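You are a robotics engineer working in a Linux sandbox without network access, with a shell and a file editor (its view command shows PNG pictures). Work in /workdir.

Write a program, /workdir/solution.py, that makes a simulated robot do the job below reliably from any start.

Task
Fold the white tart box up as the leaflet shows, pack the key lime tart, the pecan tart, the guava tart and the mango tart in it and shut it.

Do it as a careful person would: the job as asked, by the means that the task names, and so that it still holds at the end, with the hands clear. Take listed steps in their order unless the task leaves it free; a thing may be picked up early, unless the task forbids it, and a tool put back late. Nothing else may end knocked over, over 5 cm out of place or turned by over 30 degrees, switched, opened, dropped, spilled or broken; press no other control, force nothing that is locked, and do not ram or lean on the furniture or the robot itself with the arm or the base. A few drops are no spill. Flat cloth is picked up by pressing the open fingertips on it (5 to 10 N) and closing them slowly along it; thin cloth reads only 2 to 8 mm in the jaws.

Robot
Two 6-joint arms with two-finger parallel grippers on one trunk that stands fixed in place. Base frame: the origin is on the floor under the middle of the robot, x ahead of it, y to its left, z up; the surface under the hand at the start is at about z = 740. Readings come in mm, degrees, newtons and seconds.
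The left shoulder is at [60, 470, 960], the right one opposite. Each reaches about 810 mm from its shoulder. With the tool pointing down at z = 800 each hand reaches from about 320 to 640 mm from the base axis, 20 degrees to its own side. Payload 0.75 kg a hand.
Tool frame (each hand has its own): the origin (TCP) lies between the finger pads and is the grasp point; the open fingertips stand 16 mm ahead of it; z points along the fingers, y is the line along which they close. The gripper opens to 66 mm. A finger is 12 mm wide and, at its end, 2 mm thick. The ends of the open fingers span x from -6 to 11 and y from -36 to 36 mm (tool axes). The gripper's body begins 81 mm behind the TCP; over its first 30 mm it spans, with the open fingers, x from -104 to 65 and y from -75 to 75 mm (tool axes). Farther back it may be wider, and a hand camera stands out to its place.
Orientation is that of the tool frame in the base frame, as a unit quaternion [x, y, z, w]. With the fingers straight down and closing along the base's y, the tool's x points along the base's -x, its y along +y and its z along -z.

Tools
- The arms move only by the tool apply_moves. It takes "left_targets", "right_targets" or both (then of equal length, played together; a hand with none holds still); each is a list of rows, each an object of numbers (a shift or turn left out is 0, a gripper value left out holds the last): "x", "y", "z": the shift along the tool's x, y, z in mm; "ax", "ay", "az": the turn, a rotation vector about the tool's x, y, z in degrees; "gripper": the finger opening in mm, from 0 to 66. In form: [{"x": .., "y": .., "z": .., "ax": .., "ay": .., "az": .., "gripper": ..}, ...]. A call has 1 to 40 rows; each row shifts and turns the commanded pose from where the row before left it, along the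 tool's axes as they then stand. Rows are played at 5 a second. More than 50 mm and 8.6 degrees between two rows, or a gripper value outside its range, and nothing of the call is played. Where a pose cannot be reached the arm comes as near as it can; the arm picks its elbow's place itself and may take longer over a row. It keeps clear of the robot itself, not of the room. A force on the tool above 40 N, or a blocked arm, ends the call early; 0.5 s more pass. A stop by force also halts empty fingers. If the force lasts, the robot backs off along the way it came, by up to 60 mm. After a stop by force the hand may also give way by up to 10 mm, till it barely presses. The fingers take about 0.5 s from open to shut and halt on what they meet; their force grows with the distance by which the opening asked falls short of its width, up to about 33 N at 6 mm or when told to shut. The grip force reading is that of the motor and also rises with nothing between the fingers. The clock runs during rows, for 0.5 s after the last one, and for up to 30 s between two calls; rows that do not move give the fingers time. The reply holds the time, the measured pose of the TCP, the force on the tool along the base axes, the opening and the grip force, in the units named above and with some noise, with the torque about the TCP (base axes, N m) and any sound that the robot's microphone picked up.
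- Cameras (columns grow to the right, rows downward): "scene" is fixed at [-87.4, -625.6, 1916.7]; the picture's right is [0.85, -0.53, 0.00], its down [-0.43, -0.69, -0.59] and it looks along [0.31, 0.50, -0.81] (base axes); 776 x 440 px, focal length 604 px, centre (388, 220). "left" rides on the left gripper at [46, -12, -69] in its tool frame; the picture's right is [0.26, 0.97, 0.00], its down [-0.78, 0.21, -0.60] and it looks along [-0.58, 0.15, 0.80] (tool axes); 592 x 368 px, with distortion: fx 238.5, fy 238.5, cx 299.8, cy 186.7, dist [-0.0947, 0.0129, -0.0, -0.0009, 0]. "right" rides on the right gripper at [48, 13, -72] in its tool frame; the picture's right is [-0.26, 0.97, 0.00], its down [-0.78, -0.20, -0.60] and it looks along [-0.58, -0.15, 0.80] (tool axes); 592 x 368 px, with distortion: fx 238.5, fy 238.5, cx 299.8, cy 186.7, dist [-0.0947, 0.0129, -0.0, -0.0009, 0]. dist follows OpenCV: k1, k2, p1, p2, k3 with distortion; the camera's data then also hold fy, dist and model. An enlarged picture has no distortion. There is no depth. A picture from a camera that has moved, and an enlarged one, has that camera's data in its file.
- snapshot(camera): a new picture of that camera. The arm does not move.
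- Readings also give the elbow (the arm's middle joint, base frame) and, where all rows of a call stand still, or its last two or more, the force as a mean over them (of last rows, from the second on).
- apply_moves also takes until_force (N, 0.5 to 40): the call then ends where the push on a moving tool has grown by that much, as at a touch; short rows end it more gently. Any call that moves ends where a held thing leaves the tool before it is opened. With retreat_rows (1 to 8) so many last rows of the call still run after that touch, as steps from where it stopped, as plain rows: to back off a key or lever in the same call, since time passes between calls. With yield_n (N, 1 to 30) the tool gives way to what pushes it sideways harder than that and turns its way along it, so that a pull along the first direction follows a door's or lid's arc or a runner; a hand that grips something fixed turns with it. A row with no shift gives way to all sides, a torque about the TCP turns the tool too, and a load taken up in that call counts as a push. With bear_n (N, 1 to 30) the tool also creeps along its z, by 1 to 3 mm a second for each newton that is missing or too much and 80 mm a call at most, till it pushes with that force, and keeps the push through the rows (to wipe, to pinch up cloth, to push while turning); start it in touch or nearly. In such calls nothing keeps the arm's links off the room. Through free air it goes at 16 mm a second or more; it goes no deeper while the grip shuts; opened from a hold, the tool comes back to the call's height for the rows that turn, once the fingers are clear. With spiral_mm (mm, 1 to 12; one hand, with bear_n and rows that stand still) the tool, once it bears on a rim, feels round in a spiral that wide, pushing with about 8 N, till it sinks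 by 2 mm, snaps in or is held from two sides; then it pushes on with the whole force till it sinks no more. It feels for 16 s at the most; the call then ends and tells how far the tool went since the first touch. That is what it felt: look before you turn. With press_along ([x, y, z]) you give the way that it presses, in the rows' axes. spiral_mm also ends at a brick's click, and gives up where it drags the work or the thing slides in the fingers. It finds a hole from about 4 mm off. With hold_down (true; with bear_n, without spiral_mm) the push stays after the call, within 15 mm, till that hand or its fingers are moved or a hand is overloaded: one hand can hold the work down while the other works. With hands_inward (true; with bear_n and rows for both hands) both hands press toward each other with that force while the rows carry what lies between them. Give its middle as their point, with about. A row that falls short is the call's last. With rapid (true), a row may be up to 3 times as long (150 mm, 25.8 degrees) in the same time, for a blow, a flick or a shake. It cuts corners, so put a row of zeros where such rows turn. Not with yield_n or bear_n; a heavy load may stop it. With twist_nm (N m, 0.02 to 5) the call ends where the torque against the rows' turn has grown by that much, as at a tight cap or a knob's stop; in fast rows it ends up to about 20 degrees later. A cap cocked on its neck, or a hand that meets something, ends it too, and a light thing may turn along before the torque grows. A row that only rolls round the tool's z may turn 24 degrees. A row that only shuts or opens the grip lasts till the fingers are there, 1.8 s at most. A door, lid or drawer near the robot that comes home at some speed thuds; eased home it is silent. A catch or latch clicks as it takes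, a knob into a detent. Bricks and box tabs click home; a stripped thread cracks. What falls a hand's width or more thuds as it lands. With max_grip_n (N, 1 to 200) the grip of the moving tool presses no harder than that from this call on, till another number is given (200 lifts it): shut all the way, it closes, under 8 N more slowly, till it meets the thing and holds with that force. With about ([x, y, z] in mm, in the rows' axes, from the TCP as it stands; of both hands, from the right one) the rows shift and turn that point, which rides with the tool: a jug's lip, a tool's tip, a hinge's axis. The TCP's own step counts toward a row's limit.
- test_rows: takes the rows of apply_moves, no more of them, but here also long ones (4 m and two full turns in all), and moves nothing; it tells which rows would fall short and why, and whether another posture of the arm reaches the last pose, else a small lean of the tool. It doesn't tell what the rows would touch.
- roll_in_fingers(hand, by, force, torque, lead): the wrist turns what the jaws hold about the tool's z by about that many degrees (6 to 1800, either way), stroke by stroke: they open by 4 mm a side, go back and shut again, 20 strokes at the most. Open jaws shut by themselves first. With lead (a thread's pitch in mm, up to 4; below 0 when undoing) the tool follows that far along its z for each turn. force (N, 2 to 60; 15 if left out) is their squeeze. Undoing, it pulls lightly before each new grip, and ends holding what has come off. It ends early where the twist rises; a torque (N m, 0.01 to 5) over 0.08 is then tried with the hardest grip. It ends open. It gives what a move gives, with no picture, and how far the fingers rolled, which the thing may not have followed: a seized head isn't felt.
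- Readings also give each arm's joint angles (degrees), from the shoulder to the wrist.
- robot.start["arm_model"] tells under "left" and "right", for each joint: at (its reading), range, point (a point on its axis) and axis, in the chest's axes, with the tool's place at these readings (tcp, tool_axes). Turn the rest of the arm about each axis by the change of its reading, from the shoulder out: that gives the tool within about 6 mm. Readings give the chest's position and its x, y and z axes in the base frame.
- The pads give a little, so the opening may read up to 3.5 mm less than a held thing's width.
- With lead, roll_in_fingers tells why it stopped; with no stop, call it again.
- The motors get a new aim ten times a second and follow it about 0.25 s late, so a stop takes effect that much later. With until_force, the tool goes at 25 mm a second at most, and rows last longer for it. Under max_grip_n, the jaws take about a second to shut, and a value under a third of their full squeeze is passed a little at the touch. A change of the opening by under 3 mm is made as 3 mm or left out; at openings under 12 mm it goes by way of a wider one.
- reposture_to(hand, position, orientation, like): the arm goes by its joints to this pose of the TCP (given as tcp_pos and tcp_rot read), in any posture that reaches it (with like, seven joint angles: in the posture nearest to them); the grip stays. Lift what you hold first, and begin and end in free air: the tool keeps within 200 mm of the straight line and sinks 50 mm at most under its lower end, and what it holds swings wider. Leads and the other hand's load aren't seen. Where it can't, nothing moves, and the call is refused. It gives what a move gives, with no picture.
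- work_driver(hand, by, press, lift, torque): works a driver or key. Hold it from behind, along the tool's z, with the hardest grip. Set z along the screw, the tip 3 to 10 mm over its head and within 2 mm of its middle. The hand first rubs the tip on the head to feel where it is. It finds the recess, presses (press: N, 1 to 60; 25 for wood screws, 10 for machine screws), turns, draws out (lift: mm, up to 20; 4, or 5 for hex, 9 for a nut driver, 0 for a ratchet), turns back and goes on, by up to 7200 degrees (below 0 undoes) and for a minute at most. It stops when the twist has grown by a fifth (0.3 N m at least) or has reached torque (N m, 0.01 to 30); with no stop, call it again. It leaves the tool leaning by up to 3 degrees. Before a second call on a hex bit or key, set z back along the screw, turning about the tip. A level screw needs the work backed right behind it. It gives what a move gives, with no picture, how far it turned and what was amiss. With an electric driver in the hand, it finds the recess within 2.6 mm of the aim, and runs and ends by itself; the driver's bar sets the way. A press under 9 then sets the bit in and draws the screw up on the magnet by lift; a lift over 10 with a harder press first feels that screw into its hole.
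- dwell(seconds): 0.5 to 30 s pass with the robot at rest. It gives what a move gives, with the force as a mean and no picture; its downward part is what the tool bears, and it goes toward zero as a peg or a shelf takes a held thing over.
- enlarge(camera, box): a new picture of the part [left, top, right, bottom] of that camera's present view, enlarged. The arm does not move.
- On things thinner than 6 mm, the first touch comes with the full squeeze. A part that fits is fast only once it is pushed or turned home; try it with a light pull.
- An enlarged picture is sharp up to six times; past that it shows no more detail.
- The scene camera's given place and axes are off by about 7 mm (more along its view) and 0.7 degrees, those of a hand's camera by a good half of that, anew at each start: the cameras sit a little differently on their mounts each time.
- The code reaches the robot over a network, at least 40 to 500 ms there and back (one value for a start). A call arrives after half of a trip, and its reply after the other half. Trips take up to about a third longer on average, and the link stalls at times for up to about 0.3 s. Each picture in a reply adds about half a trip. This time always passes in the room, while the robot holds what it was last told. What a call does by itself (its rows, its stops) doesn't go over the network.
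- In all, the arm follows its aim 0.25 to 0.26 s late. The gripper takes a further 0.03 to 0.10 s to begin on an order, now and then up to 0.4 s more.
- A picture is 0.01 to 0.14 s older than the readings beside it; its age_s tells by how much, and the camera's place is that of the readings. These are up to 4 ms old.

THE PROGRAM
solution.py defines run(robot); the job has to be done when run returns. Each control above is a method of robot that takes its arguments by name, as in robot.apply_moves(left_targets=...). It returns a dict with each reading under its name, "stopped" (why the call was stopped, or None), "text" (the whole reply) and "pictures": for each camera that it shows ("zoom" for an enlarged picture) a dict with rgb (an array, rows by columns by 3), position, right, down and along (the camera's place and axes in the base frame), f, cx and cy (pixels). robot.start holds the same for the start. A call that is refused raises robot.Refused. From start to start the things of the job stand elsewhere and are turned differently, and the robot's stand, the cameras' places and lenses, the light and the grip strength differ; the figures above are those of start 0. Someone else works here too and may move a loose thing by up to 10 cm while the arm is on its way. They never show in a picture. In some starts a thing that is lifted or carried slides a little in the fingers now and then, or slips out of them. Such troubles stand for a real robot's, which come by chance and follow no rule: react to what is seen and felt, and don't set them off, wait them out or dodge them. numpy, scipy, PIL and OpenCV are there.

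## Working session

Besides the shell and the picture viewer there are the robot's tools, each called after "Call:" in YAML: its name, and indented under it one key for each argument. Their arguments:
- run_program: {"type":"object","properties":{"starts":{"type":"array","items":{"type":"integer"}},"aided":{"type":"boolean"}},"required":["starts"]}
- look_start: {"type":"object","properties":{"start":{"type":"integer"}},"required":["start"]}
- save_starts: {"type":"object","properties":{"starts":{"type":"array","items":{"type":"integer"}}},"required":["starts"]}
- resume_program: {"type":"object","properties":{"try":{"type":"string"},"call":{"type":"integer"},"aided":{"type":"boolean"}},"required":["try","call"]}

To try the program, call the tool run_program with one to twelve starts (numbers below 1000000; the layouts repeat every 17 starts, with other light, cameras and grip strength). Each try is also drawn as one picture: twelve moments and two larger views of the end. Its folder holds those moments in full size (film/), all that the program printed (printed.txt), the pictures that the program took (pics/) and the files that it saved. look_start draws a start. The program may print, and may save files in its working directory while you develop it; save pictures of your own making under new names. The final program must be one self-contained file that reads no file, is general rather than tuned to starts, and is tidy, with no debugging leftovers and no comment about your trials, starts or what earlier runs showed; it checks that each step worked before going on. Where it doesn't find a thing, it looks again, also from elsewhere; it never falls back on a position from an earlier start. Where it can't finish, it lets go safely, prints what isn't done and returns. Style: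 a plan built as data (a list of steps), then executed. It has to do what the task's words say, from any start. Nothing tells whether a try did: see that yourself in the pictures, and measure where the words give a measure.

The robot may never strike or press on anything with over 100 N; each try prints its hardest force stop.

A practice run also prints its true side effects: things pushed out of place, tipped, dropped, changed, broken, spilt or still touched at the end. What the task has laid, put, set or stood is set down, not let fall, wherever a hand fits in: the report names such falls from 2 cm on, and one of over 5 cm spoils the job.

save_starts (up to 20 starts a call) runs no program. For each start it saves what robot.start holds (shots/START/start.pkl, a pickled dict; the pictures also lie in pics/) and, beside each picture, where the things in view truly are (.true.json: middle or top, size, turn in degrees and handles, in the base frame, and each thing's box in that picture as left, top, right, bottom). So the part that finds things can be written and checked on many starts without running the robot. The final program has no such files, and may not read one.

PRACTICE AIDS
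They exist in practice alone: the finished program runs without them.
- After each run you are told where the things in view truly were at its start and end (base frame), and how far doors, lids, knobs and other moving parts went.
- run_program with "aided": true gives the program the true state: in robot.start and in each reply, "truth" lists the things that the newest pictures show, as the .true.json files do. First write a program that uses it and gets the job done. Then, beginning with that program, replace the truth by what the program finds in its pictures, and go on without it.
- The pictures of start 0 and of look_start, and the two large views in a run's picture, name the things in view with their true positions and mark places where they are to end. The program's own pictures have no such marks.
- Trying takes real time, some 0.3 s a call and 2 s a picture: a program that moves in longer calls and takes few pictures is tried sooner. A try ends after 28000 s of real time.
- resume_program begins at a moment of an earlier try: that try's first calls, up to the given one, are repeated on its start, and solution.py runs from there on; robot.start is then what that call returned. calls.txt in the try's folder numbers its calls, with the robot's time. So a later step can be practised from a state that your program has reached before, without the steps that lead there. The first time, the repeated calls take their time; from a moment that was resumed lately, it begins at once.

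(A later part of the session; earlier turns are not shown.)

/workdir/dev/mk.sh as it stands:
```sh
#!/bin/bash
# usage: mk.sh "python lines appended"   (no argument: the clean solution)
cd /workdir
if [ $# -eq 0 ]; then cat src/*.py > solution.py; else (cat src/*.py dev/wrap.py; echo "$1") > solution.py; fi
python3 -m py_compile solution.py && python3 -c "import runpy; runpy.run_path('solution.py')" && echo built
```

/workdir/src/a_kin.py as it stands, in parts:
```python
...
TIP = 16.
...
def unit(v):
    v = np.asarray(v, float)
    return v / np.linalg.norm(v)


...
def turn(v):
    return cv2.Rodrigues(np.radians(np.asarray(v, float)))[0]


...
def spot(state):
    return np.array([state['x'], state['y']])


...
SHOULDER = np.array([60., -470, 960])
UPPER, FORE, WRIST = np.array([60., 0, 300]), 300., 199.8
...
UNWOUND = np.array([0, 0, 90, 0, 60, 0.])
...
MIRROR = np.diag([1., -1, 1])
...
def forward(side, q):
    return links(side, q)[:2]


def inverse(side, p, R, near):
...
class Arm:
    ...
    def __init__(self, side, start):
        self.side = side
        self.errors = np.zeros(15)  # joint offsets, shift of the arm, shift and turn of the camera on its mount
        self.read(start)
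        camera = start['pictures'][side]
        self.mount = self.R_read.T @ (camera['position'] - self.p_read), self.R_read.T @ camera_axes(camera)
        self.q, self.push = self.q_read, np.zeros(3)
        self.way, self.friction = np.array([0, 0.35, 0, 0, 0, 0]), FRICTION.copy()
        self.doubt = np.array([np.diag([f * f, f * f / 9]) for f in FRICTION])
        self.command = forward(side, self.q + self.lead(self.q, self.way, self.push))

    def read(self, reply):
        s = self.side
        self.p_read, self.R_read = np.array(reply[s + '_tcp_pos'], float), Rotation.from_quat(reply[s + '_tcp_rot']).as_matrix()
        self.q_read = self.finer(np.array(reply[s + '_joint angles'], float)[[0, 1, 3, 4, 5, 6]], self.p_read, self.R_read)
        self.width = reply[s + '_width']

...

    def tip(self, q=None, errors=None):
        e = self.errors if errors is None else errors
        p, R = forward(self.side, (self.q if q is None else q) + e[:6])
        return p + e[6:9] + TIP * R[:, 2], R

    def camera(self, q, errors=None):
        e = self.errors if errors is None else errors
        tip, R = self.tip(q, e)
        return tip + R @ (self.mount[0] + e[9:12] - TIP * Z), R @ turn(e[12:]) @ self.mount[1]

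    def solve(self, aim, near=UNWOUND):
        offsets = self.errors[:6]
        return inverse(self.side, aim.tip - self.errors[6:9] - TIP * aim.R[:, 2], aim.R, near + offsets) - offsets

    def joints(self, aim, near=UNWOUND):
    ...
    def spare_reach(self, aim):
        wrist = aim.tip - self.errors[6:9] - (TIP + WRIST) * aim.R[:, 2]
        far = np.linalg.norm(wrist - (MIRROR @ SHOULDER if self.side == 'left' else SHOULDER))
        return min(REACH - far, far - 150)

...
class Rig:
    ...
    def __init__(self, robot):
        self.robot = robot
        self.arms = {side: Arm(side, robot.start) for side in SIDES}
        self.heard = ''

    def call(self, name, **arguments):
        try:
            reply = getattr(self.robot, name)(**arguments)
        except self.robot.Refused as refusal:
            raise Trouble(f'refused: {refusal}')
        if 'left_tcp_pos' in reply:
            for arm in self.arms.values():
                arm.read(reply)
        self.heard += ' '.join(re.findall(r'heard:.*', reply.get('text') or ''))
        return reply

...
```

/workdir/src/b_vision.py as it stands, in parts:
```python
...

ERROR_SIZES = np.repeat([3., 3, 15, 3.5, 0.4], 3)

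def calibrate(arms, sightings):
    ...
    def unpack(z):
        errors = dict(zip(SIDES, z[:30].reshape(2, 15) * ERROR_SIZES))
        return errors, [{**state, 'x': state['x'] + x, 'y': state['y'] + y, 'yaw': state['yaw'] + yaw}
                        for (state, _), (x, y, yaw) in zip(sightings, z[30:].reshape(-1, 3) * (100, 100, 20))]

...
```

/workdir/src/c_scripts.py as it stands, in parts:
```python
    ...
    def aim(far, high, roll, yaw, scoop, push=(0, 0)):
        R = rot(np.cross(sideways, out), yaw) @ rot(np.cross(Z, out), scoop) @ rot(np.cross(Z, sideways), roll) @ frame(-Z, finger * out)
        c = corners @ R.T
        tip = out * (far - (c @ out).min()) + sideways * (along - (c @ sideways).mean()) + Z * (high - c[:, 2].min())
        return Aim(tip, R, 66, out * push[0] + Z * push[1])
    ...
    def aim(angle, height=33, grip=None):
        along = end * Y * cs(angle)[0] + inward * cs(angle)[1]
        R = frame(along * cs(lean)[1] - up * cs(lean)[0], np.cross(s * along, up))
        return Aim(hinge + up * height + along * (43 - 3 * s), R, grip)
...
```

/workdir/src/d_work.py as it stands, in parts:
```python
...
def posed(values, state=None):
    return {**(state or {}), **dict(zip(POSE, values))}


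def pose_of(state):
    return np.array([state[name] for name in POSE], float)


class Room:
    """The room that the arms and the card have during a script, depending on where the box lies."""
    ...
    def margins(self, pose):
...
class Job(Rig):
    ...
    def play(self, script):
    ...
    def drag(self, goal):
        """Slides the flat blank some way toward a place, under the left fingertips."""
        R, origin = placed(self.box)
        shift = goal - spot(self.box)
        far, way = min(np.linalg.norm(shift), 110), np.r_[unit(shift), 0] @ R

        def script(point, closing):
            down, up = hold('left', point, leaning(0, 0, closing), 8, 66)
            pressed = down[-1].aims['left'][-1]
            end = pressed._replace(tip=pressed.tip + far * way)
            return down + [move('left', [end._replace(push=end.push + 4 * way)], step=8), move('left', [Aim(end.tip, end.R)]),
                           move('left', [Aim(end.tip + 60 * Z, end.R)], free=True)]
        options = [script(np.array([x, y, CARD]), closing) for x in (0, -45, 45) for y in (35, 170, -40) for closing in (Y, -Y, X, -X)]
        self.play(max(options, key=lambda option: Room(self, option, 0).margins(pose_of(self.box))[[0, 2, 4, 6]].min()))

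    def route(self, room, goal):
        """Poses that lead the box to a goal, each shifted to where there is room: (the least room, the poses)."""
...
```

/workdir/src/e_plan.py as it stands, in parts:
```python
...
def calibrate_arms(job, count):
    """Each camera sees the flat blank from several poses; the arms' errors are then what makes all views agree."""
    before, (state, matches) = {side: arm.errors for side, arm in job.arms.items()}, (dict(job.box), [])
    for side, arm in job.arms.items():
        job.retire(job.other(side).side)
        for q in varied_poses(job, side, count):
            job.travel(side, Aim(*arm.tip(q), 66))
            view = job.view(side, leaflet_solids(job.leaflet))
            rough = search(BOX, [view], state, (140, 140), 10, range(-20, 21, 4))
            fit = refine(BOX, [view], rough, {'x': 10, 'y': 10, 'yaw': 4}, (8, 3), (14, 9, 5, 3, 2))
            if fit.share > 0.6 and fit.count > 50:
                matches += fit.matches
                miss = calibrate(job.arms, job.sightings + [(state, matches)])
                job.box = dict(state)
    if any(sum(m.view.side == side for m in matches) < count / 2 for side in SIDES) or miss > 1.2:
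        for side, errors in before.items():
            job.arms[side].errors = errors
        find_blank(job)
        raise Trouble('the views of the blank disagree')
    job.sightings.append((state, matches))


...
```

```bash
cd /workdir; cat dev/wrap.py dev/env.py dev/mock.py; cat /tmp/t5.py /tmp/t6.py
```

```text
# ================================================================ development wrapper (not part of the solution)
import os, pickle, glob, time, json, traceback
np.set_printoptions(precision=1, suppress=True, linewidth=190)
CFG = dict(stop=None, resume=None, help=False, patch=None)
class D: T = {}; n = 0; t = 0; states = {}; log = None; views = []; step = ''; job = None; k = 0
def short(k): return k if isinstance(k, str) else k[0] + ''.join('+' if v > 0 else '-' for v in k[1:])
def fmt(st): return ' '.join(f'{short(k)}={v:.1f}' for k, v in st.items() if isinstance(v, (int, float, np.floating)) and v)
TRUE = {'front': 'front wall', 'rim': 'wall top', 'inner': 'inner wall', 'back': 'back wall', 'lid': 'lid', 'flap': 'lid flap'}
for s_, n_ in ((1, 'right'), (-1, 'left')):
    TRUE.update({('side', s_): n_ + ' side', ('ear', s_, 1): n_ + ' back ear', ('ear', s_, -1): n_ + ' front ear', ('wing', s_): n_ + ' lid wing'})
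def log(*a):
    print(f'#{D.n} t={D.t:.0f}', *a, file=D.log, flush=True)
def take(r):
    D.t = r.get('time') or D.t
    for t in r.get('truth') or []: D.T[t['name'].replace('white tart box ', '')] = dict(t, n=D.n)
def true_box(age=3):
    T = {k: t for k, t in D.T.items() if t['n'] >= D.n - age}
    st = {k: T[n]['now'] for k, n in TRUE.items() if n in T and 'now' in T[n]}
    t = T.get('inside') or T.get('white tart box')
    if t: p = t.get('top') or t['centre']; st.update(x=p[0], y=p[1], yaw=t['yaw'])
    N = {k: v for k, v in {'front wall': (0, -83.2), 'right side': (91.4, -1.7), 'left side': (-91.4, -1.7), 'back wall': (0, 79.8)}.items() if k in T}
    if len(N) >= 2:
        A = np.array(list(N.values())); P = np.array([T[k]['pivot'][:2] for k in N]); a, b = A - A.mean(0), P - P.mean(0)
        yaw = np.degrees(np.arctan2((a[:, 0] * b[:, 1] - a[:, 1] * b[:, 0]).sum(), (a * b).sum())); o = P.mean(0) - rot(Z, yaw)[:2, :2] @ A.mean(0)
        st.update(x=o[0], y=o[1], yaw=yaw)
    return st
def errs(st):
    t = true_box()
    return 'err ' + ' '.join(f'{short(k)}={wrap(st[k] - v):+.1f}' for k, v in t.items() if k in POSE or abs(st[k] - v) > 2.5) if t else ''
_call = Rig.call
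def call(self, name, **kw):
    try: r = _call(self, name, **kw)
    except Trouble as e: log('REFUSED', name, e); raise
    D.n += 1; take(r)
    if name == 'apply_moves':
        extra = [l for l in r['text'].split('\n') if l and not l.startswith(('left_', 'right_', 'time', 'chest', 'left joints', 'right joints', 'stops so'))]
        if extra: log('TEXT', extra)
    return r
Rig.call = call
_go = Rig.go
def go(self, aims, *a, **kw):
    _go(self, aims, *a, **kw)
    if not D.job.box: return
    R, o = placed(D.job.box); out = ''
    for h in aims:
        arm = self.arms[h]; p = arm.tip(arm.q_read)[0]; out += f' {h[0].upper()} {(p - o) @ R} e={(p - arm.tip()[0]) @ R} w={arm.width}'
    t = true_box(0)
    log('   go' + out, '|', ' '.join(f'{short(k)}={v:.0f}' for k, v in t.items() if k in POSE or abs(v - D.job.box[k]) > 4))
Rig.go = go
_view = Rig.view
def view(self, camera, *a):
    v = _view(self, camera, *a); j = D.job
    pickle.dump(dict(rgb=v.rgb.astype(np.uint8), v={k: x for k, x in v.__dict__.items() if k not in ('rgb', 'maps')}, box=j.box, tin=j.tin, leaflet=j.leaflet, true=true_box(0), step=D.step,
                     T={k: t for k, t in D.T.items() if t['n'] == D.n}), open(f'view{D.n:04d}.pkl', 'wb'))
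    return v
Rig.view = view
_fit_box = Job.fit_box
def fit_box(self, views, spread, creases):
    t = time.process_time(); f = _fit_box(self, views, spread, creases)
    log(f'  fit({spread}) {f.share:.2f}/{f.count}', fmt({k: f.state[k] for k in (*POSE, *creases)}), [f'{n}/{s:.2f}' for n, s in (support(f, BOX.beyond(c)) for c in creases)], errs(f.state), f'{time.process_time() - t:.1f}s')
    return f
Job.fit_box = fit_box
_look = Job.look
def look(self, *a):
    try: f = _look(self, *a)
    except Trouble:
        if not CFG['help']: raise
        f = None
    t = true_box()
    if CFG['help'] and t:
        bad = {k: v for k, v in t.items() if abs(wrap(self.box[k] - v)) > (5 if k in POSE else 7) or f is None}
        if bad: log('HELP', fmt(bad)); self.box = {**self.box, **bad}
    return f
Job.look = look
_refine = refine
def refine(thing, views, state, doubts, *a):
    f = _refine(thing, views, state, doubts, *a)
    if thing is not TART and (thing is not BOX or len(views) == 1):
        name = 'box' if thing is BOX else 'tin' if thing is TIN else 'leaflet'; t = D.T.get('small baking tin')
        log(f'  refine {name} {views[0].side} {f.share:.2f}/{f.count}', pose_of(f.state), 'moved', pose_of(f.state) - pose_of(state), errs(f.state) if thing is BOX else (t['centre'][:2], t['yaw']) if thing is TIN and t else '')
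    return f
_find_tarts = find_tarts
def find_tarts(*a):
    ts = _find_tarts(*a); T = {k: t for k, t in D.T.items() if k.endswith(' tart')}
    def near(t):
        if not T: return ''
        k = min(T, key=lambda k: np.linalg.norm(spot(t) - T[k]['centre'][:2])); return f"{'' if k == str(t['flavour']) + ' tart' else 'IS ' + k}{spot(t) - T[k]['centre'][:2]}"
    log('  tarts', [f"{t['flavour']} {t['seen']:.2f} {near(t)}" for t in ts]); return ts
_calibrate = calibrate
def calibrate(arms, sightings):
    m = _calibrate(arms, sightings); log(f'  calibrate miss {m:.2f}', errs(sightings[-1][0])); return m
_carry, _drag = Job.carry, Job.drag
def carry(self, goal, st): log('CARRY', pose_of(self.box), '->', goal); _carry(self, goal, st)
def drag(self, goal): log('DRAG', pose_of(self.box), '->', goal); _drag(self, goal)
Job.carry, Job.drag = carry, drag
def keep():
    j = D.job
    sight = [(st, [(dict(m.view.__dict__, maps={}, rgb=None, open=None), *m[1:]) for m in ms]) for st, ms in j.sightings]
    D.states[D.n] = pickle.dumps((D.k, D.step, {h: a.__dict__ for h, a in j.arms.items()}, {k: v for k, v in j.__dict__.items() if k not in ('robot', 'arms', 'sightings', 'troubled')}, sight, D.T, getattr(D, 'far', 0)))
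    pickle.dump(D.states, open('states.pkl', 'wb'))
_attempt = attempt
def attempt(job, step):
    log(f'STEP {D.k} {step.name}'); D.step = step.name; keep()
    try: ok = _attempt(job, step)
    except Trouble as e: log('RAISED', e); raise
    log('  ->', 'ok' if ok else 'FAILED', job.troubled or '')
    if 'calibrate' in step.name: [log('  errors', h, a.errors) for h, a in job.arms.items()]
    return ok
def restore(job, name, n):
    st = pickle.load(open(glob.glob(f'/workdir/runs/{name}*/states.pkl')[0], 'rb')); D.states = {k: v for k, v in st.items() if k <= n}
    D.k, _, arms, fields, sight, D.T, D.far = pickle.loads(st[n]); D.n = n; job.__dict__.update(fields)
    for h in SIDES: job.arms[h] = Arm.__new__(Arm); job.arms[h].__dict__.update(arms[h])
    def mk(d): v = View.__new__(View); v.__dict__.update(d); return v
    job.sightings = [(s, [Match(mk(m[0]), *m[1:]) for m in ms]) for s, ms in sight]
def run(robot):
    D.log = open('log.txt', 'w')
    if CFG['resume']:
        job = Job.__new__(Job); job.robot, job.arms, job.troubled = robot, {}, None; restore(job, *CFG['resume'])
    else: job = Job(robot)
    D.job = job; take(robot.start); t0 = time.time()
    try:
        if CFG['patch']: return CFG['patch'](job)
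        while True:
            if D.k == len(SURVEY): D.far = 1 if abs(wrap(job.box['yaw'])) < 90 else -1
            steps = SURVEY + plan(getattr(D, 'far', 1))
            if D.k >= min(len(steps), CFG['stop'] or 99) or not execute(job, steps[D.k:D.k + 1]): break
            D.k += 1
    except Exception:
        traceback.print_exc(file=D.log); print(traceback.format_exc()[-400:])
    finally:
        keep(); log('END', D.k); print(f'ended at step {D.k}, call {D.n}, {D.t:.0f}s, real {time.time() - t0:.0f}s, cpu {time.process_time():.0f}s')
import glob,pickle,json,sys,time,os
exec(''.join(open(f).read() for f in sorted(glob.glob('/workdir/src/*.py'))))
np.set_printoptions(precision=1,suppress=True,linewidth=190)
def fmt(st): return ' '.join(f"{k if isinstance(k,str) else k[0]+''.join('+' if v>0 else '-' for v in k[1:])}={v:.1f}" for k,v in st.items() if isinstance(v,(int,float,np.floating)))
def draw(view,items,k=1):
    im=np.ascontiguousarray(view.rgb[:,:,::-1].astype(np.uint8)); im[view.open==0]=im[view.open==0]//2+np.array([60,0,0],np.uint8)
    im=cv2.resize(im,None,fx=k,fy=k)
    for thing,st in items:
        ch=thing.choose(view,st); uv,n=view.edges(*thing.place(st,ch)); ok=view.shows(uv)
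        if not ok.any(): continue
        f,m=view.match(thing.feature,uv[ok],n[ok],2)
        for p,g in zip(uv[ok],f&(np.linalg.norm(m-uv[ok],axis=1)<1.5)): cv2.circle(im,tuple(np.rint((p+.5)*k-.5).astype(int).tolist()),1,(0,255,0) if g else (255,0,255),-1)
    return im
def sheet(ims,cols,fn='/tmp/a.png',scale=1):
    ims=[cv2.resize(i,None,fx=scale,fy=scale,interpolation=cv2.INTER_AREA) for i in ims]; ims+=[ims[0]*0]*(-len(ims)%cols)
    cv2.imwrite(fn,np.vstack([np.hstack(ims[i:i+cols]) for i in range(0,len(ims),cols)]))
def load(run,n):
    d=pickle.load(open(glob.glob(f'/workdir/runs/{run}*/view{n:04d}.pkl')[0],'rb')); v=View.__new__(View); v.__dict__.update(d['v'],rgb=d['rgb'].astype(np.float32),maps={}); d['view']=v; return d
def views_of(run): return [int(f[-8:-4]) for f in sorted(glob.glob(f'/workdir/runs/{run}*/view*.pkl'))]
# offline run of the planner with ideal perception: python3 dev/mock.py layout...
exec(open('/workdir/dev/env.py').read())
import traceback
L=pickle.load(open('/workdir/dev/layouts.pkl','rb')); V='-v' in sys.argv
class Mock:
    class Refused(Exception): pass
    def __init__(s,k): s.start=pickle.load(open(f'/workdir/shots/{k}/start.pkl','rb')); s.t=0
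    def apply_moves(s,**kw):
        for h in SIDES:
            for r in kw.get(h+'_targets',[]):
                assert np.linalg.norm([r[k] for k in 'xyz'])<=50 and np.linalg.norm([r[k] for k in('ax','ay','az')])<=8.6
                if 'gripper' in r: J.arms[h].width=43 if kw.get('max_grip_n')==3.5 else r['gripper']
        s.t+=0.2*len(kw.get('left_targets') or kw['right_targets'])+0.9
        return dict(stopped=None,text='')
    def dwell(s,seconds): s.t+=seconds; return {}
def learn(s): s.q_read=s.q
Arm.learn=learn
_rows=Arm.rows
def rows(s,path):
    out=_rows(s,path)
    if S['free']:
        return out
    o=J.other(s.side); things=[PLATE]+(leaflet_solids(J.leaflet) if J.leaflet else [])
    for r,st in out[::3]+out[-1:]:
        own=s.solids(st[0],r.get('gripper'))
        for n,g in (('fixed',gap(own,things)),('arms',gap(own,o.solids()) if not S['both'] else 99),('turn',spare_turn(st[0]))):
            if g<S['min'].get(n,(99,))[0]: S['min'][n]=(round(g),S['step'])
    return out
Arm.rows=rows
_go=Rig.go
def go(s,aims,*a,**k): S['both']=len(aims)>1; _go(s,aims,*a,**k)
Rig.go=go
def look(s,creases=()):
    eyes=ON_LID if 20<s.box['back']<70 else ON_BASE; o=placed(s.box)[1]
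    for side,(eye,t) in eyes.items():
        s.vantage(side,o+eye,o+t); d=np.linalg.norm(s.arms[side].camera(s.arms[side].q)[0]-o-eye)
        if d>5 and V: print('    vantage off',side,round(d))
    s.robot.t+=2
Job.look=look; Job.glance=lambda s,side:None; Rig.view=lambda s,*a:None
_drag=Job.drag; _carry=Job.carry
def drag(s,goal):
    _drag(s,goal); d=goal-spot(s.box); s.box=posed(spot(s.box)+unit(d)*min(np.linalg.norm(d),110)*0.8,s.box); S['moves'].append('d')
    if V: print('    drag',pose_of(s.box))
def carry(s,goal,st):
    _carry(s,goal,st); S['moves'].append('c')
    if V: print('    carry',goal)
Job.drag,Job.carry=drag,carry
_route=Job.route
def route(s,room,goal):
    m,p=_route(s,room,goal)
    if V and len(p)>8: print('    route',round(m),np.array(p)[::2].round().astype(int).tolist())
    return m,p
Job.route=route
def find_leaflet(j): j.leaflet=L[K]['leaflet']
def find_blank(j): j.box={**dict.fromkeys(BOX.names[1:],0.),**L[K]['box']}
def calibrate_arms(j,n):
    ms=[]
    for side,arm in j.arms.items():
        j.retire(j.other(side).side)
        for q in varied_poses(j,side,n):
            j.travel(side,Aim(*arm.tip(q),66)); v=View.__new__(View); v.side,v.q=side,q; ms.append(Match(v,0,0,0,0))
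            if '-c' in sys.argv: print('    cal',side,q.round(),(arm.camera(q)[0]-placed(j.box)[1]).round())
    j.sightings.append((j.box,ms))
def measure_leaflet(j):
    R,origin=placed(j.leaflet); [j.view_from('left',(300,origin[1]+y,1000),origin+R@(40,y,80)) for y in (-90,90)]
def find_tin(j):
    next(over_tin(j)); j.tin=j.tin or dict(L[K]['tin']); j.tin_home=j.tin_home or j.tin
def refine(thing,views,state,*a): return Fit(state,1,99,[])
def find_tarts(view,around,spread):
    R,o=placed(J.tin); return [dict(posed((*(o+R@(x,y,0))[:2],0)),flavour=n) for (n,_),(x,y) in zip(TARTS,((-41,-41),(41,-41),(41,41),(-41,41)))]
SURVEY=[s._replace(act=globals().get(s.act.__name__,s.act)) for s in SURVEY]
_attempt=attempt
def attempt(j,step):
    S['step']=step.name
    if V: print(step.name,round(j.robot.t))
    return _attempt(j,step)
for K in [int(a) for a in sys.argv[1:] if a[0]!='-']:
    S=dict(min={},free='-f' in sys.argv,moves=[],step=''); t=time.time(); J=Job(Mock(K))
    ok=execute(J,SURVEY) and execute(J,plan(1 if abs(wrap(J.box['yaw']))<90 else -1))
    print(K,ok,round(J.robot.t),'s sim',round(time.time()-t),'s cpu',''.join(S['moves']),S['min'],flush=True)
exec(open('/workdir/dev/env.py').read())
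def cal(run,k,groups,verbose=True):
    st=pickle.load(open(f'/workdir/shots/{k}/start.pkl','rb')); arms={s:Arm(s,st) for s in SIDES}; S=[]
    for ns in groups:
        state=dict(load(run,ns[0])['box']); ms=[]
        for n in ns:
            d=load(run,n); v=d['view']; v.p,v.R=arms[v.side].camera(v.q); t=time.time()
            rough=search(BOX,[v],state,(140,140),10,range(-20,21,4)); fit=refine(BOX,[v],rough,{'x':10,'y':10,'yaw':4},(8,3),(14,9,5,3,2)); t1=time.time()
            if fit.share>.6: ms+=fit.matches; m=calibrate(arms,S+[(state,ms)])
            if verbose: print(n,v.side[0],f'{fit.share:.2f}/{fit.count} {m:.2f} {t1-t:.1f}+{time.time()-t1:.1f}s',end=' | ')
        S.append((state,ms)); print('\n',pose_of(state)-pose_of(d['true']),round(m,2)); [print('  ',a.errors) for a in arms.values()]
    return arms,S
if __name__=='__main__':
  V=views_of('061_start0'); V=[n for n in V if load('061_start0',n)['view'].side and load('061_start0',n)['step'].startswith('cal')]
  cal('061_start0',0,[V[:10]]); cal('061_start0',0,[V[10:20]],0); cal('061_start0',0,[V[20:30]],0); cal('061_start0',0,[V],0)
  cal('061_start14',14,[[5,7,9,11,13,16,18,20,22,24],[68,70,72,74,76,80,82,85,87,89]])
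  for run,ns,l in (('061_start14',(26,28),dict(x=676,y=331.2,yaw=-6.7)),('061_start0',(95,97),dict(x=603,y=203.4,yaw=.9))):
    f=refine(LEAFLET,[load(run,n)['view'] for n in ns],l,{'x':8,'y':8,'yaw':3}); print(fmt(f.state),f.share)
  L=pickle.load(open('/workdir/dev/layouts.pkl','rb'))
  for k in range(17):
    pic=pickle.load(open(f'/workdir/shots/{k}/start.pkl','rb'))['pictures']['scene']; v=View(pic,(np.array(pic['position']),camera_axes(pic)),[PLATE]); o=''
    for thing,n,around,spread,turns in ((LEAFLET,'leaflet',{**MIDDLE_OF_TABLE,'x':620.},(180,360),range(-45,46,3)),(BOX,'box',MIDDLE_OF_TABLE,(190,330),range(0,360,4))):
        f=refine(thing,[v],search(thing,[v],around,spread,12,turns),{'x':10,'y':10,'yaw':4},(3,.5),(12,8,5,3,2)); o+=f' {f.share:.2f}/{f.count} {np.abs(wrap(pose_of(f.state)-pose_of(L[k][n]))).max():.0f}'
    print(k,o,end=';')
__name__='x'; exec(open('/tmp/t5.py').read())
def torques(side,q):
    p,R,axes,points=links(side,q); w=np.zeros(6)
    for last,mass,centre in ((2,0.8,points[1:3].mean(0)),(4,0.9,points[2:4].mean(0)),(6,1.,points[3]+R[:,2]*80)): w[:last]+=(axes*np.cross(centre-points,-Z*mass*9.81e-3)).sum(1)[:last]
    return w
EX=dict(none=0,focal=1,pp=2,k1=1,flex=4,sign=4,base=2,gain=6,z=1,tool=2,len=3,skew=4,shift3=0)
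def study(arms,S,side,sets):
    edges=[[(m.view,BOX.place({'x':0,'y':0,'yaw':0},m.chosen[m.found])[0]-TABLE*Z,m.uv[m.found],m.normals[m.found],torques(side,m.view.q)) for m in ms if m.view.side==side] for _,ms in S]; arm=arms[side]
    for names in sets:
        n=sum(EX[k] for k in names)
        def misses(z):
            e=z[:15]*ERROR_SIZES; x={}; i=15+3*len(S)
            for k in names: x[k]=z[i:i+EX[k]]; i+=EX[k]
            out=[]
            for (st,_),seen,dz in zip(S,edges,z[15:15+3*len(S)].reshape(-1,3)):
                R,o=placed(posed(pose_of(st)+dz*(100,100,20)))
                for v,P,uv,nn,w in seen:
                    q=v.q.copy()
                    if 'flex' in x: q[1:5]+=x['flex']*w[1:5]*(.3,.5,3,3)
                    if 'sign' in x: q[1:5]+=x['sign']*np.tanh(w[1:5]*10)
                    if 'gain' in x: q+=x['gain']*.01*(q-UNWOUND)
                    p,Rc=arm.camera(q,e)
                    if 'len' in x: _,Rt,ax,pt=links(side,q); p=p+3*(x['len'][0]*unit(pt[2]-pt[1])+x['len'][1]*unit(pt[3]-pt[2])+x['len'][2]*ax[1])
                    if 'skew' in x:
                        _,Rt,ax,pt=links(side,q)
                        for j,a in zip((4,3,2,1),x['skew']): B=rot(np.cross(ax[j],ax[j+1]) if j!=1 else unit(pt[2]-pt[1]),a); p,Rc=pt[j]+B@(p-pt[j]),B@Rc
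                    if 'base' in x: B=turn(np.r_[x['base'],0]); s=links(side,q)[3][0]; p,Rc=s+B@(p-s),B@Rc
                    if 'tool' in x: t,Rt=arm.tip(q,e); B=Rt@turn(np.r_[x['tool'],0]*2)@Rt.T; s=t-Rt[:,2]*140; p,Rc=s+B@(p-s),B@Rc
                    u=v.project(P@R.T+o+Z*x.get('z',[0])[0]*3*0,(p,Rc)); d=u-v.c
                    if 'focal' in x: u=u+d*.03*x['focal']
                    if 'pp' in x: u=u+5*x['pp']
                    if 'k1' in x: u=u+d*((d/v.f)**2).sum(1,keepdims=True)*.02*x['k1']
                    out.append(((u-uv)*nn).sum(1))
            return out
        z=improve(lambda z:np.concatenate(misses(z)),np.r_[arm.errors/ERROR_SIZES,np.zeros(3*len(S)+n)],1.8,8); m=misses(z)
        with np.printoptions(precision=1): print(' ','+'.join(names),f'{np.abs(np.concatenate(m)).mean():.2f}/{max(np.abs(a).mean() for a in m):.2f}',(z[:15]*ERROR_SIZES)[[3,4,5,8,9,10,11]],np.array2string(z[15+3*len(S):],precision=2))
if True:
  V=views_of('061_start0'); V=[n for n in V if load('061_start0',n)['view'].side and load('061_start0',n)['step'].startswith('cal')]
  for arms,S in (cal('061_start0',0,[V[:20]],0),cal('061_start14',14,[[5,7,9,11,13,16,18,20,22,24],[68,70,72,74,76,80,82,85,87,89]],0)):
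    for side in SIDES: print(side); study(arms,S,side,[['base',k] for k in ('none','focal','flex','sign','gain','len','skew')]+[['base','flex','len','skew','gain','sign']])
```

```bash
cd /workdir; python3 - <<'E'
import re
p='src/a_kin.py'; s=open(p).read()
s=s.replace("""        self.errors = np.zeros(15)  # joint offsets, shift of the arm, shift and turn of the camera on its mount
""","""        self.shoulder = MIRROR @ SHOULDER if side == 'left' else SHOULDER
        self.errors = np.zeros(17)  # joint offsets, shift of the arm, shift and turn of the camera on its mount, tilt of the arm
""")
s=s.replace("""    def tip(self, q=None, errors=None):
        e = self.errors if errors is None else errors
        p, R = forward(self.side, (self.q if q is None else q) + e[:6])
        return p + e[6:9] + TIP * R[:, 2], R

    def camera(self, q, errors=None):
        e = self.errors if errors is None else errors
        tip, R = self.tip(q, e)
        return tip + R @ (self.mount[0] + e[9:12] - TIP * Z), R @ turn(e[12:]) @ self.mount[1]

    def solve(self, aim, near=UNWOUND):
        offsets = self.errors[:6]
        return inverse(self.side, aim.tip - self.errors[6:9] - TIP * aim.R[:, 2], aim.R, near + offsets) - offsets
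""","""    def seat(self, errors):
        \"\"\"The turn and shift that take the arm from where it is said to be mounted to where it is.\"\"\"
        tilt = turn((errors[15], errors[16], 0))
        return tilt, self.shoulder + errors[6:9] - tilt @ self.shoulder

    def tip(self, q=None, errors=None):
        e = self.errors if errors is None else errors
        (p, R), (tilt, shift) = forward(self.side, (self.q if q is None else q) + e[:6]), self.seat(e)
        return tilt @ (p + TIP * R[:, 2]) + shift, tilt @ R

    def camera(self, q, errors=None):
        e = self.errors if errors is None else errors
        (tip, R), (place, axes) = self.tip(q, e), self.mount
        return tip + R @ (place + axes @ e[9:12] - TIP * Z), R @ turn(e[12:15]) @ axes

    def solve(self, aim, near=UNWOUND):
        offsets, (tilt, shift) = self.errors[:6], self.seat(self.errors)
        return inverse(self.side, (aim.tip - TIP * aim.R[:, 2] - shift) @ tilt, tilt.T @ aim.R, near + offsets) - offsets
""")
s=s.replace("""        wrist = aim.tip - self.errors[6:9] - (TIP + WRIST) * aim.R[:, 2]
        far = np.linalg.norm(wrist - (MIRROR @ SHOULDER if self.side == 'left' else SHOULDER))
""","""        far = np.linalg.norm(aim.tip - (TIP + WRIST) * aim.R[:, 2] - self.shoulder - self.errors[6:9])
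""")
s=s.replace("""        self.heard = ''
""","")
s=s.replace("""        self.heard += ' '.join(re.findall(r'heard:.*', reply.get('text') or ''))
""","")
open(p,'w').write(s)
p='src/b_vision.py'; s=open(p).read()
s=s.replace("ERROR_SIZES = np.repeat([3., 3, 15, 3.5, 0.4], 3)","ERROR_SIZES = np.repeat([3., 15, 3.5, 8, 0.4, 0.5], [6, 3, 2, 1, 3, 2])")
s=s.replace("z[:30].reshape(2, 15)","z[:34].reshape(2, 17)").replace("z[30:].reshape","z[34:].reshape")
open(p,'w').write(s)
p='src/e_plan.py'; s=open(p).read()
s=s.replace("miss > 1.2","miss > 1.6")
open(p,'w').write(s)
p='src/d_work.py'; s=open(p).read()
s=s.replace("""        self.play(max(options, key=lambda option: Room(self, option, 0).margins(pose_of(self.box))[[0, 2, 4, 6]].min()))
""","""        self.play(max(options, key=lambda option: Room(self, option, 0).margins(pose_of(self.box))[[0, 2, 4, 6]].min()))
        self.box = posed(spot(self.box) + 0.75 * far * unit(shift), self.box)
""")
open(p,'w').write(s)
E
grep -n heard src/*; sed -i "s/^if __name__=='__main__':/if __name__=='__main__' and 1:/" /tmp/t5.py; time python3 /tmp/t5.py 2>&1 | cut -c1-260 | head -30
```

```text
5 l 0.61/66 0.28 0.4+0.0s | 7 l 0.97/132 0.64 0.3+0.1s | 9 l 0.92/119 0.72 0.4+0.1s | 11 l 0.97/100 0.78 0.3+0.2s | 13 l 0.96/131 0.83 0.3+0.2s | 16 r 0.98/132 0.83 0.3+0.3s | 18 r 0.95/111 0.83 0.3+0.3s | 20 r 0.96/153 0.83 0.3+0.4s | 22 r 0.76/74 0.83 0.3+0.
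 [-1.3  1.5  0.5] 0.83
   [  0.9   0.4  -0.2  -4.5   0.8  -0.2  -2.2  -3.1  -1.    3.   -2.2 -13.   -0.    0.2  -0.    0.3  -0.4]
   [-0.6  0.4  0.2  1.9  0.2  0.9  2.3  3.   1.1 -3.9  4.1  1.6 -0.1 -0.4  0.1  0.1 -0. ]

 [-0.4  2.6  0.4] 0.8
   [  0.9   0.5  -0.3  -4.5   0.7  -0.2  -2.2  -1.6  -1.3   2.6  -1.7 -12.6  -0.    0.3  -0.    0.2  -0.5]
   [-0.5  0.6 -0.5  1.8  0.6  1.3  2.2  1.6  0.1 -3.7  3.4  3.1 -0.2 -0.3  0.1  0.  -0.1]

 [-0.9  2.3  0.5] 0.65
   [  0.9   0.4  -0.2  -4.4   0.8  -0.2  -2.3  -2.2  -1.9   2.7  -1.5 -12.7  -0.1   0.3  -0.    0.3  -0.6]
   [-0.5  0.4 -0.3  1.9  0.6  1.2  2.3  2.2 -1.  -3.8  4.   2.4 -0.2 -0.3  0.1 -0.1 -0.2]

 [-2.4  1.9  0.4] 0.9
   [  1.1   0.4  -0.2  -4.4   0.8  -0.   -2.4  -1.8  -1.    3.   -1.7 -12.8   0.    0.3  -0.    0.3  -0.4]
   [-0.4  0.4  0.1  1.9  0.4  1.2  2.4  1.8 -1.4 -4.6  3.6  2.3 -0.3 -0.3  0.1  0.2 -0.3]
5 l 0.99/121 0.19 0.3+0.1s | 7 l 0.96/86 0.23 0.3+0.1s | 9 l 0.96/88 0.34 0.3+0.1s | 11 l 0.98/121 0.35 0.3+0.2s | 13 l 1.00/97 0.35 0.3+0.2s | 16 r 0.98/196 0.35 0.3+0.3s | 18 r 0.97/224 0.35 0.3+0.3s | 20 r 0.95/105 0.35 0.3+0.4s | 22 r 0.99/269 0.35 0.3+0.4
 [-3.8 -3.2 -0.3] 0.35
   [-0.4  0.   0.   2.2  0.6 -2.8 -0.8  1.4  0.2  0.2  1.9 -0.4  0.2 -0.   0.  -0.2  0.1]
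   [-0.9 -0.1 -0.6  2.5  2.9  5.2  0.8 -1.4 -3.6 -1.1  2.9  3.4 -0.   0.1  0.1  0.3  0.4]
68 l 0.98/120 0.35 0.3+0.5s | 70 l 0.97/117 0.34 0.3+0.6s | 72 l 0.97/115 0.34 0.3+0.6s | 74 l 0.99/106 0.33 0.3+0.7s | 76 l 0.99/146 0.36 0.3+0.8s | 80 r 0.99/135 0.37 0.3+0.8s | 82 r 0.98/119 0.37 0.3+0.8s | 85 r 1.00/81 0.49 0.3+0.9s | 87 r 0.98/173 0.56 0.
 [-4.  -3.3 -0.3] 0.63
   [-0.4 -0.1  0.   2.2  0.6 -2.8 -0.9  0.4 -0.3  0.1  2.3 -0.3  0.2  0.   0.  -0.1  0.1]
   [-1.  -0.2 -0.5  2.5  2.9  5.1  0.9 -0.5 -2.3 -1.1  3.6  2.2  0.   0.1  0.1  0.2  0.6]
x=678.1 y=331.0 yaw=-6.7 0.9917695473251029
x=606.4 y=203.2 yaw=1.1 0.7204301075268817
0  0.91/131 15 0.66/162 11;1  0.99/128 16 0.98/265 9;2  1.00/144 6 1.00/210 6;3  0.97/139 30 0.98/235 8;4  1.00/144 8 0.87/286 4;5  0.73/105 29 0.93/210 24;6  0.73/103 10 0.77/189 11;7  1.00/144 4 1.00/228 5;8  1.00/144 11 0.99/319 5;9  0.70/101 27 0.86/243 22
real	2m7.398s
user	2m46.149s
sys	0m0.674s
```

```bash
cd /workdir; dev/mk.sh "CFG.update(help=True)"
```

```text
built
```

Call:
run_program:
  starts: [0,13]
  aided: true

```text
start 0: the program ran to its end; ended at 743 s after 326 calls; force stops 0; side effects: none; picture: runs/062_start0/film.png
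truly, at the start (base frame, mm): white tart box middle [299.0, 94.0, 741.0], turned -17.0 degrees; key lime tart middle [305.0, -349.0, 754.0], turned 12.0 degrees; white tart box inside top [300.0, 95.0, 743.0], turned -17.0 degrees; pecan tart middle [385.0, -333.0, 754.0], turned 37.0 degrees; guava tart middle [288.0, -269.0, 754.0], turned 62.0 degrees; mango tart middle [369.0, -252.0, 754.0], turned 87.0 degrees; white tart box front wall middle [268.0, -10.0, 741.0], turned to -0.0 degrees (shut 90.0, open 0.0); white tart box wall top middle [260.0, -39.0, 741.0], turned to -0.0 degrees (shut 90.0, open 0.0); white tart box inner wall middle [251.0, -67.0, 741.0], turned to -0.0 degrees (shut 90.0, open 0.0); white tart box right front ear middle [382.0, -43.0, 741.0], turned to -0.0 degrees (shut 90.0, open 0.0); white tart box right side middle [413.0, 60.0, 741.0], turned to 0.0 degrees (shut 90.0, open 0.0); white tart box left side middle [186.0, 128.0, 741.0], turned to -0.0 degrees (shut 90.0, open 0.0); white tart box back wall middle [330.0, 198.0, 741.0], turned to -0.0 degrees (shut 90.0, open 0.0); small baking tin middle [337.0, -301.0, 744.0], turned 12.0 degrees; white tart box left back ear middle [217.0, 231.0, 741.0], turned to 0.0 degrees (shut 90.0, open 0.0); white tart box lid middle [360.0, 296.0, 741.0], turned to 0.0 degrees (shut 90.0, open 0.0)
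truly, at the end (base frame, mm): white tart box middle [362.0, 83.0, 766.0], turned -7.0 degrees; key lime tart middle [305.0, -349.0, 754.0], turned 12.0 degrees; white tart box inside top [362.0, 84.0, 768.0], turned -7.0 degrees; pecan tart middle [385.0, -333.0, 754.0], turned 37.0 degrees; guava tart middle [288.0, -269.0, 754.0], turned 62.0 degrees; mango tart middle [369.0, -252.0, 754.0], turned 87.0 degrees; white tart box right back ear middle [431.0, 143.0, 814.0], turned to 88.7 degrees (shut 90.0, open 0.0); white tart box inner wall middle [349.0, -24.0, 786.0], turned to 58.5 degrees (shut 90.0, open 0.0); white tart box wall top middle [347.0, -44.0, 766.0], turned to 57.3 degrees (shut 90.0, open 0.0); white tart box left front ear middle [291.0, 7.0, 767.0], turned to 88.2 degrees (shut 90.0, open 0.0); white tart box left back ear middle [308.0, 158.0, 814.0], turned to 87.5 degrees (shut 90.0, open 0.0); white tart box back wall middle [374.0, 186.0, 784.0], turned to -29.6 degrees (shut 90.0, open 0.0); white tart box front wall middle [350.0, -19.0, 752.0], turned to 40.5 degrees (shut 90.0, open 0.0); white tart box left side middle [270.0, 85.0, 791.0], turned to 91.3 degrees (shut 90.0, open 0.0); white tart box right front ear middle [413.0, -7.0, 767.0], turned to 87.8 degrees (shut 90.0, open 0.0); white tart box right side middle [451.0, 64.0, 791.0], turned to 91.2 degrees (shut 90.0, open 0.0)
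truly, parts that move: white tart box front wall turns from 90 (shut) to 0 (open) degrees: -0 at the start, -1.4 to 90.5 on the way, 40.5 at the end; white tart box wall top turns from 90 (shut) to 0 (open) degrees: -0 at the start, -0.1 to 97.8 on the way, 57.3 at the end; white tart box inner wall turns from 90 (shut) to 0 (open) degrees: -0 at the start, -0 to 111 on the way, 58.5 at the end; white tart box right front ear turns from 90 (shut) to 0 (open) degrees: -0 at the start, -75.5 to 150.5 on the way, 87.8 at the end; white tart box right side turns from 90 (shut) to 0 (open) degrees: 0 at the start, 0 to 160.1 on the way, 91.2 at the end; white tart box left side turns from 90 (shut) to 0 (open) degrees: -0 at the start, -0 to 159.5 on the way, 91.3 at the end; white tart box back wall turns from 90 (shut) to 0 (open) degrees: -0 at the start, -70.2 to 1.4 on the way, -29.6 at the end; white tart box left back ear turns from 90 (shut) to 0 (open) degrees: 0 at the start, -73.6 to 152.7 on the way, 87.5 at the end
roll the inner wall over: the box seems to have moved
Not done: roll the inner wall over
ended at step 15, call 326, 742s, real 1038s, cpu 77s

start 13: the program ran to its end; ended at 849 s after 332 calls; force stops 0; side effects: none; picture: runs/062_start13/film.png
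truly, at the start (base frame, mm): white tart box middle [410.0, 72.0, 741.0], turned -7.0 degrees; key lime tart middle [544.0, -239.0, 754.0], turned 113.0 degrees; white tart box inside top [410.0, 74.0, 743.0], turned -7.0 degrees; pecan tart middle [511.0, -164.0, 754.0], turned 138.0 degrees; guava tart middle [469.0, -272.0, 754.0], turned 163.0 degrees; mango tart middle [436.0, -196.0, 754.0], turned -172.0 degrees; small baking tin middle [490.0, -218.0, 744.0], turned 113.0 degrees; white tart box left side middle [292.0, 87.0, 741.0], turned to 0.0 degrees (shut 90.0, open 0.0); white tart box left front ear middle [279.0, -20.0, 741.0], turned to -0.0 degrees (shut 90.0, open 0.0); white tart box left back ear middle [306.0, 194.0, 741.0], turned to 0.0 degrees (shut 90.0, open 0.0); white tart box inner wall middle [389.0, -94.0, 741.0], turned to -0.0 degrees (shut 90.0, open 0.0); white tart box front wall middle [396.0, -35.0, 741.0], turned to -0.0 degrees (shut 90.0, open 0.0); white tart box wall top middle [392.0, -65.0, 741.0], turned to -0.0 degrees (shut 90.0, open 0.0); white tart box back wall middle [423.0, 180.0, 741.0], turned to -0.0 degrees (shut 90.0, open 0.0); white tart box left lid wing middle [330.0, 299.0, 741.0], turned to 0.0 degrees (shut 90.0, open 0.0); white tart box right front ear middle [513.0, -49.0, 741.0], turned to -0.0 degrees (shut 90.0, open 0.0)
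truly, at the end (base frame, mm): white tart box middle [346.0, 53.0, 742.0], turned -2.0 degrees; key lime tart middle [544.0, -239.0, 754.0], turned 113.0 degrees; white tart box inside top [346.0, 55.0, 743.0], turned -2.0 degrees; pecan tart middle [511.0, -164.0, 754.0], turned 138.0 degrees; guava tart middle [469.0, -272.0, 754.0], turned 163.0 degrees; mango tart middle [436.0, -196.0, 754.0], turned -172.0 degrees; white tart box inner wall middle [341.0, -76.0, 784.0], turned to 46.4 degrees (shut 90.0, open 0.0); white tart box wall top middle [341.0, -82.0, 756.0], turned to 46.5 degrees (shut 90.0, open 0.0); white tart box right front ear middle [405.0, -29.0, 768.0], turned to 86.3 degrees (shut 90.0, open 0.0); white tart box front wall middle [342.0, -54.0, 747.0], turned to 12.8 degrees (shut 90.0, open 0.0); white tart box right back ear middle [411.0, 130.0, 768.0], turned to 88.8 degrees (shut 90.0, open 0.0); white tart box left front ear middle [280.0, -23.0, 769.0], turned to 88.6 degrees (shut 90.0, open 0.0); white tart box left back ear middle [286.0, 135.0, 769.0], turned to 88.3 degrees (shut 90.0, open 0.0); white tart box back wall middle [350.0, 161.0, 742.0], turned to -0.0 degrees (shut 90.0, open 0.0); white tart box right side middle [437.0, 50.0, 768.0], turned to 90.9 degrees (shut 90.0, open 0.0); white tart box left side middle [254.0, 57.0, 768.0], turned to 88.4 degrees (shut 90.0, open 0.0)
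truly, parts that move: white tart box left side turns from 90 (shut) to 0 (open) degrees: 0 at the start, 0 to 159.3 on the way, 88.4 at the end; white tart box left front ear turns from 90 (shut) to 0 (open) degrees: -0 at the start, -73.1 to 153.3 on the way, 88.6 at the end; white tart box left back ear turns from 90 (shut) to 0 (open) degrees: 0 at the start, -73 to 153.1 on the way, 88.3 at the end; white tart box inner wall turns from 90 (shut) to 0 (open) degrees: -0 at the start, -0 to 110.1 on the way, 46.4 at the end; white tart box front wall turns from 90 (shut) to 0 (open) degrees: -0 at the start, -2 to 90.5 on the way, 12.8 at the end; white tart box wall top turns from 90 (shut) to 0 (open) degrees: -0 at the start, -0.1 to 98 on the way, 46.5 at the end; white tart box back wall turns from 90 (shut) to 0 (open) degrees: -0 at the start, -1.3 to 0.7 on the way, -0 at the end; white tart box left lid wing turns from 90 (shut) to 0 (open) degrees: 0 at the start, 0 to 0.2 on the way, 0.2 at the end
Not done: roll the inner wall over
ended at step 15, call 332, 848s, real 1139s, cpu 69s
```

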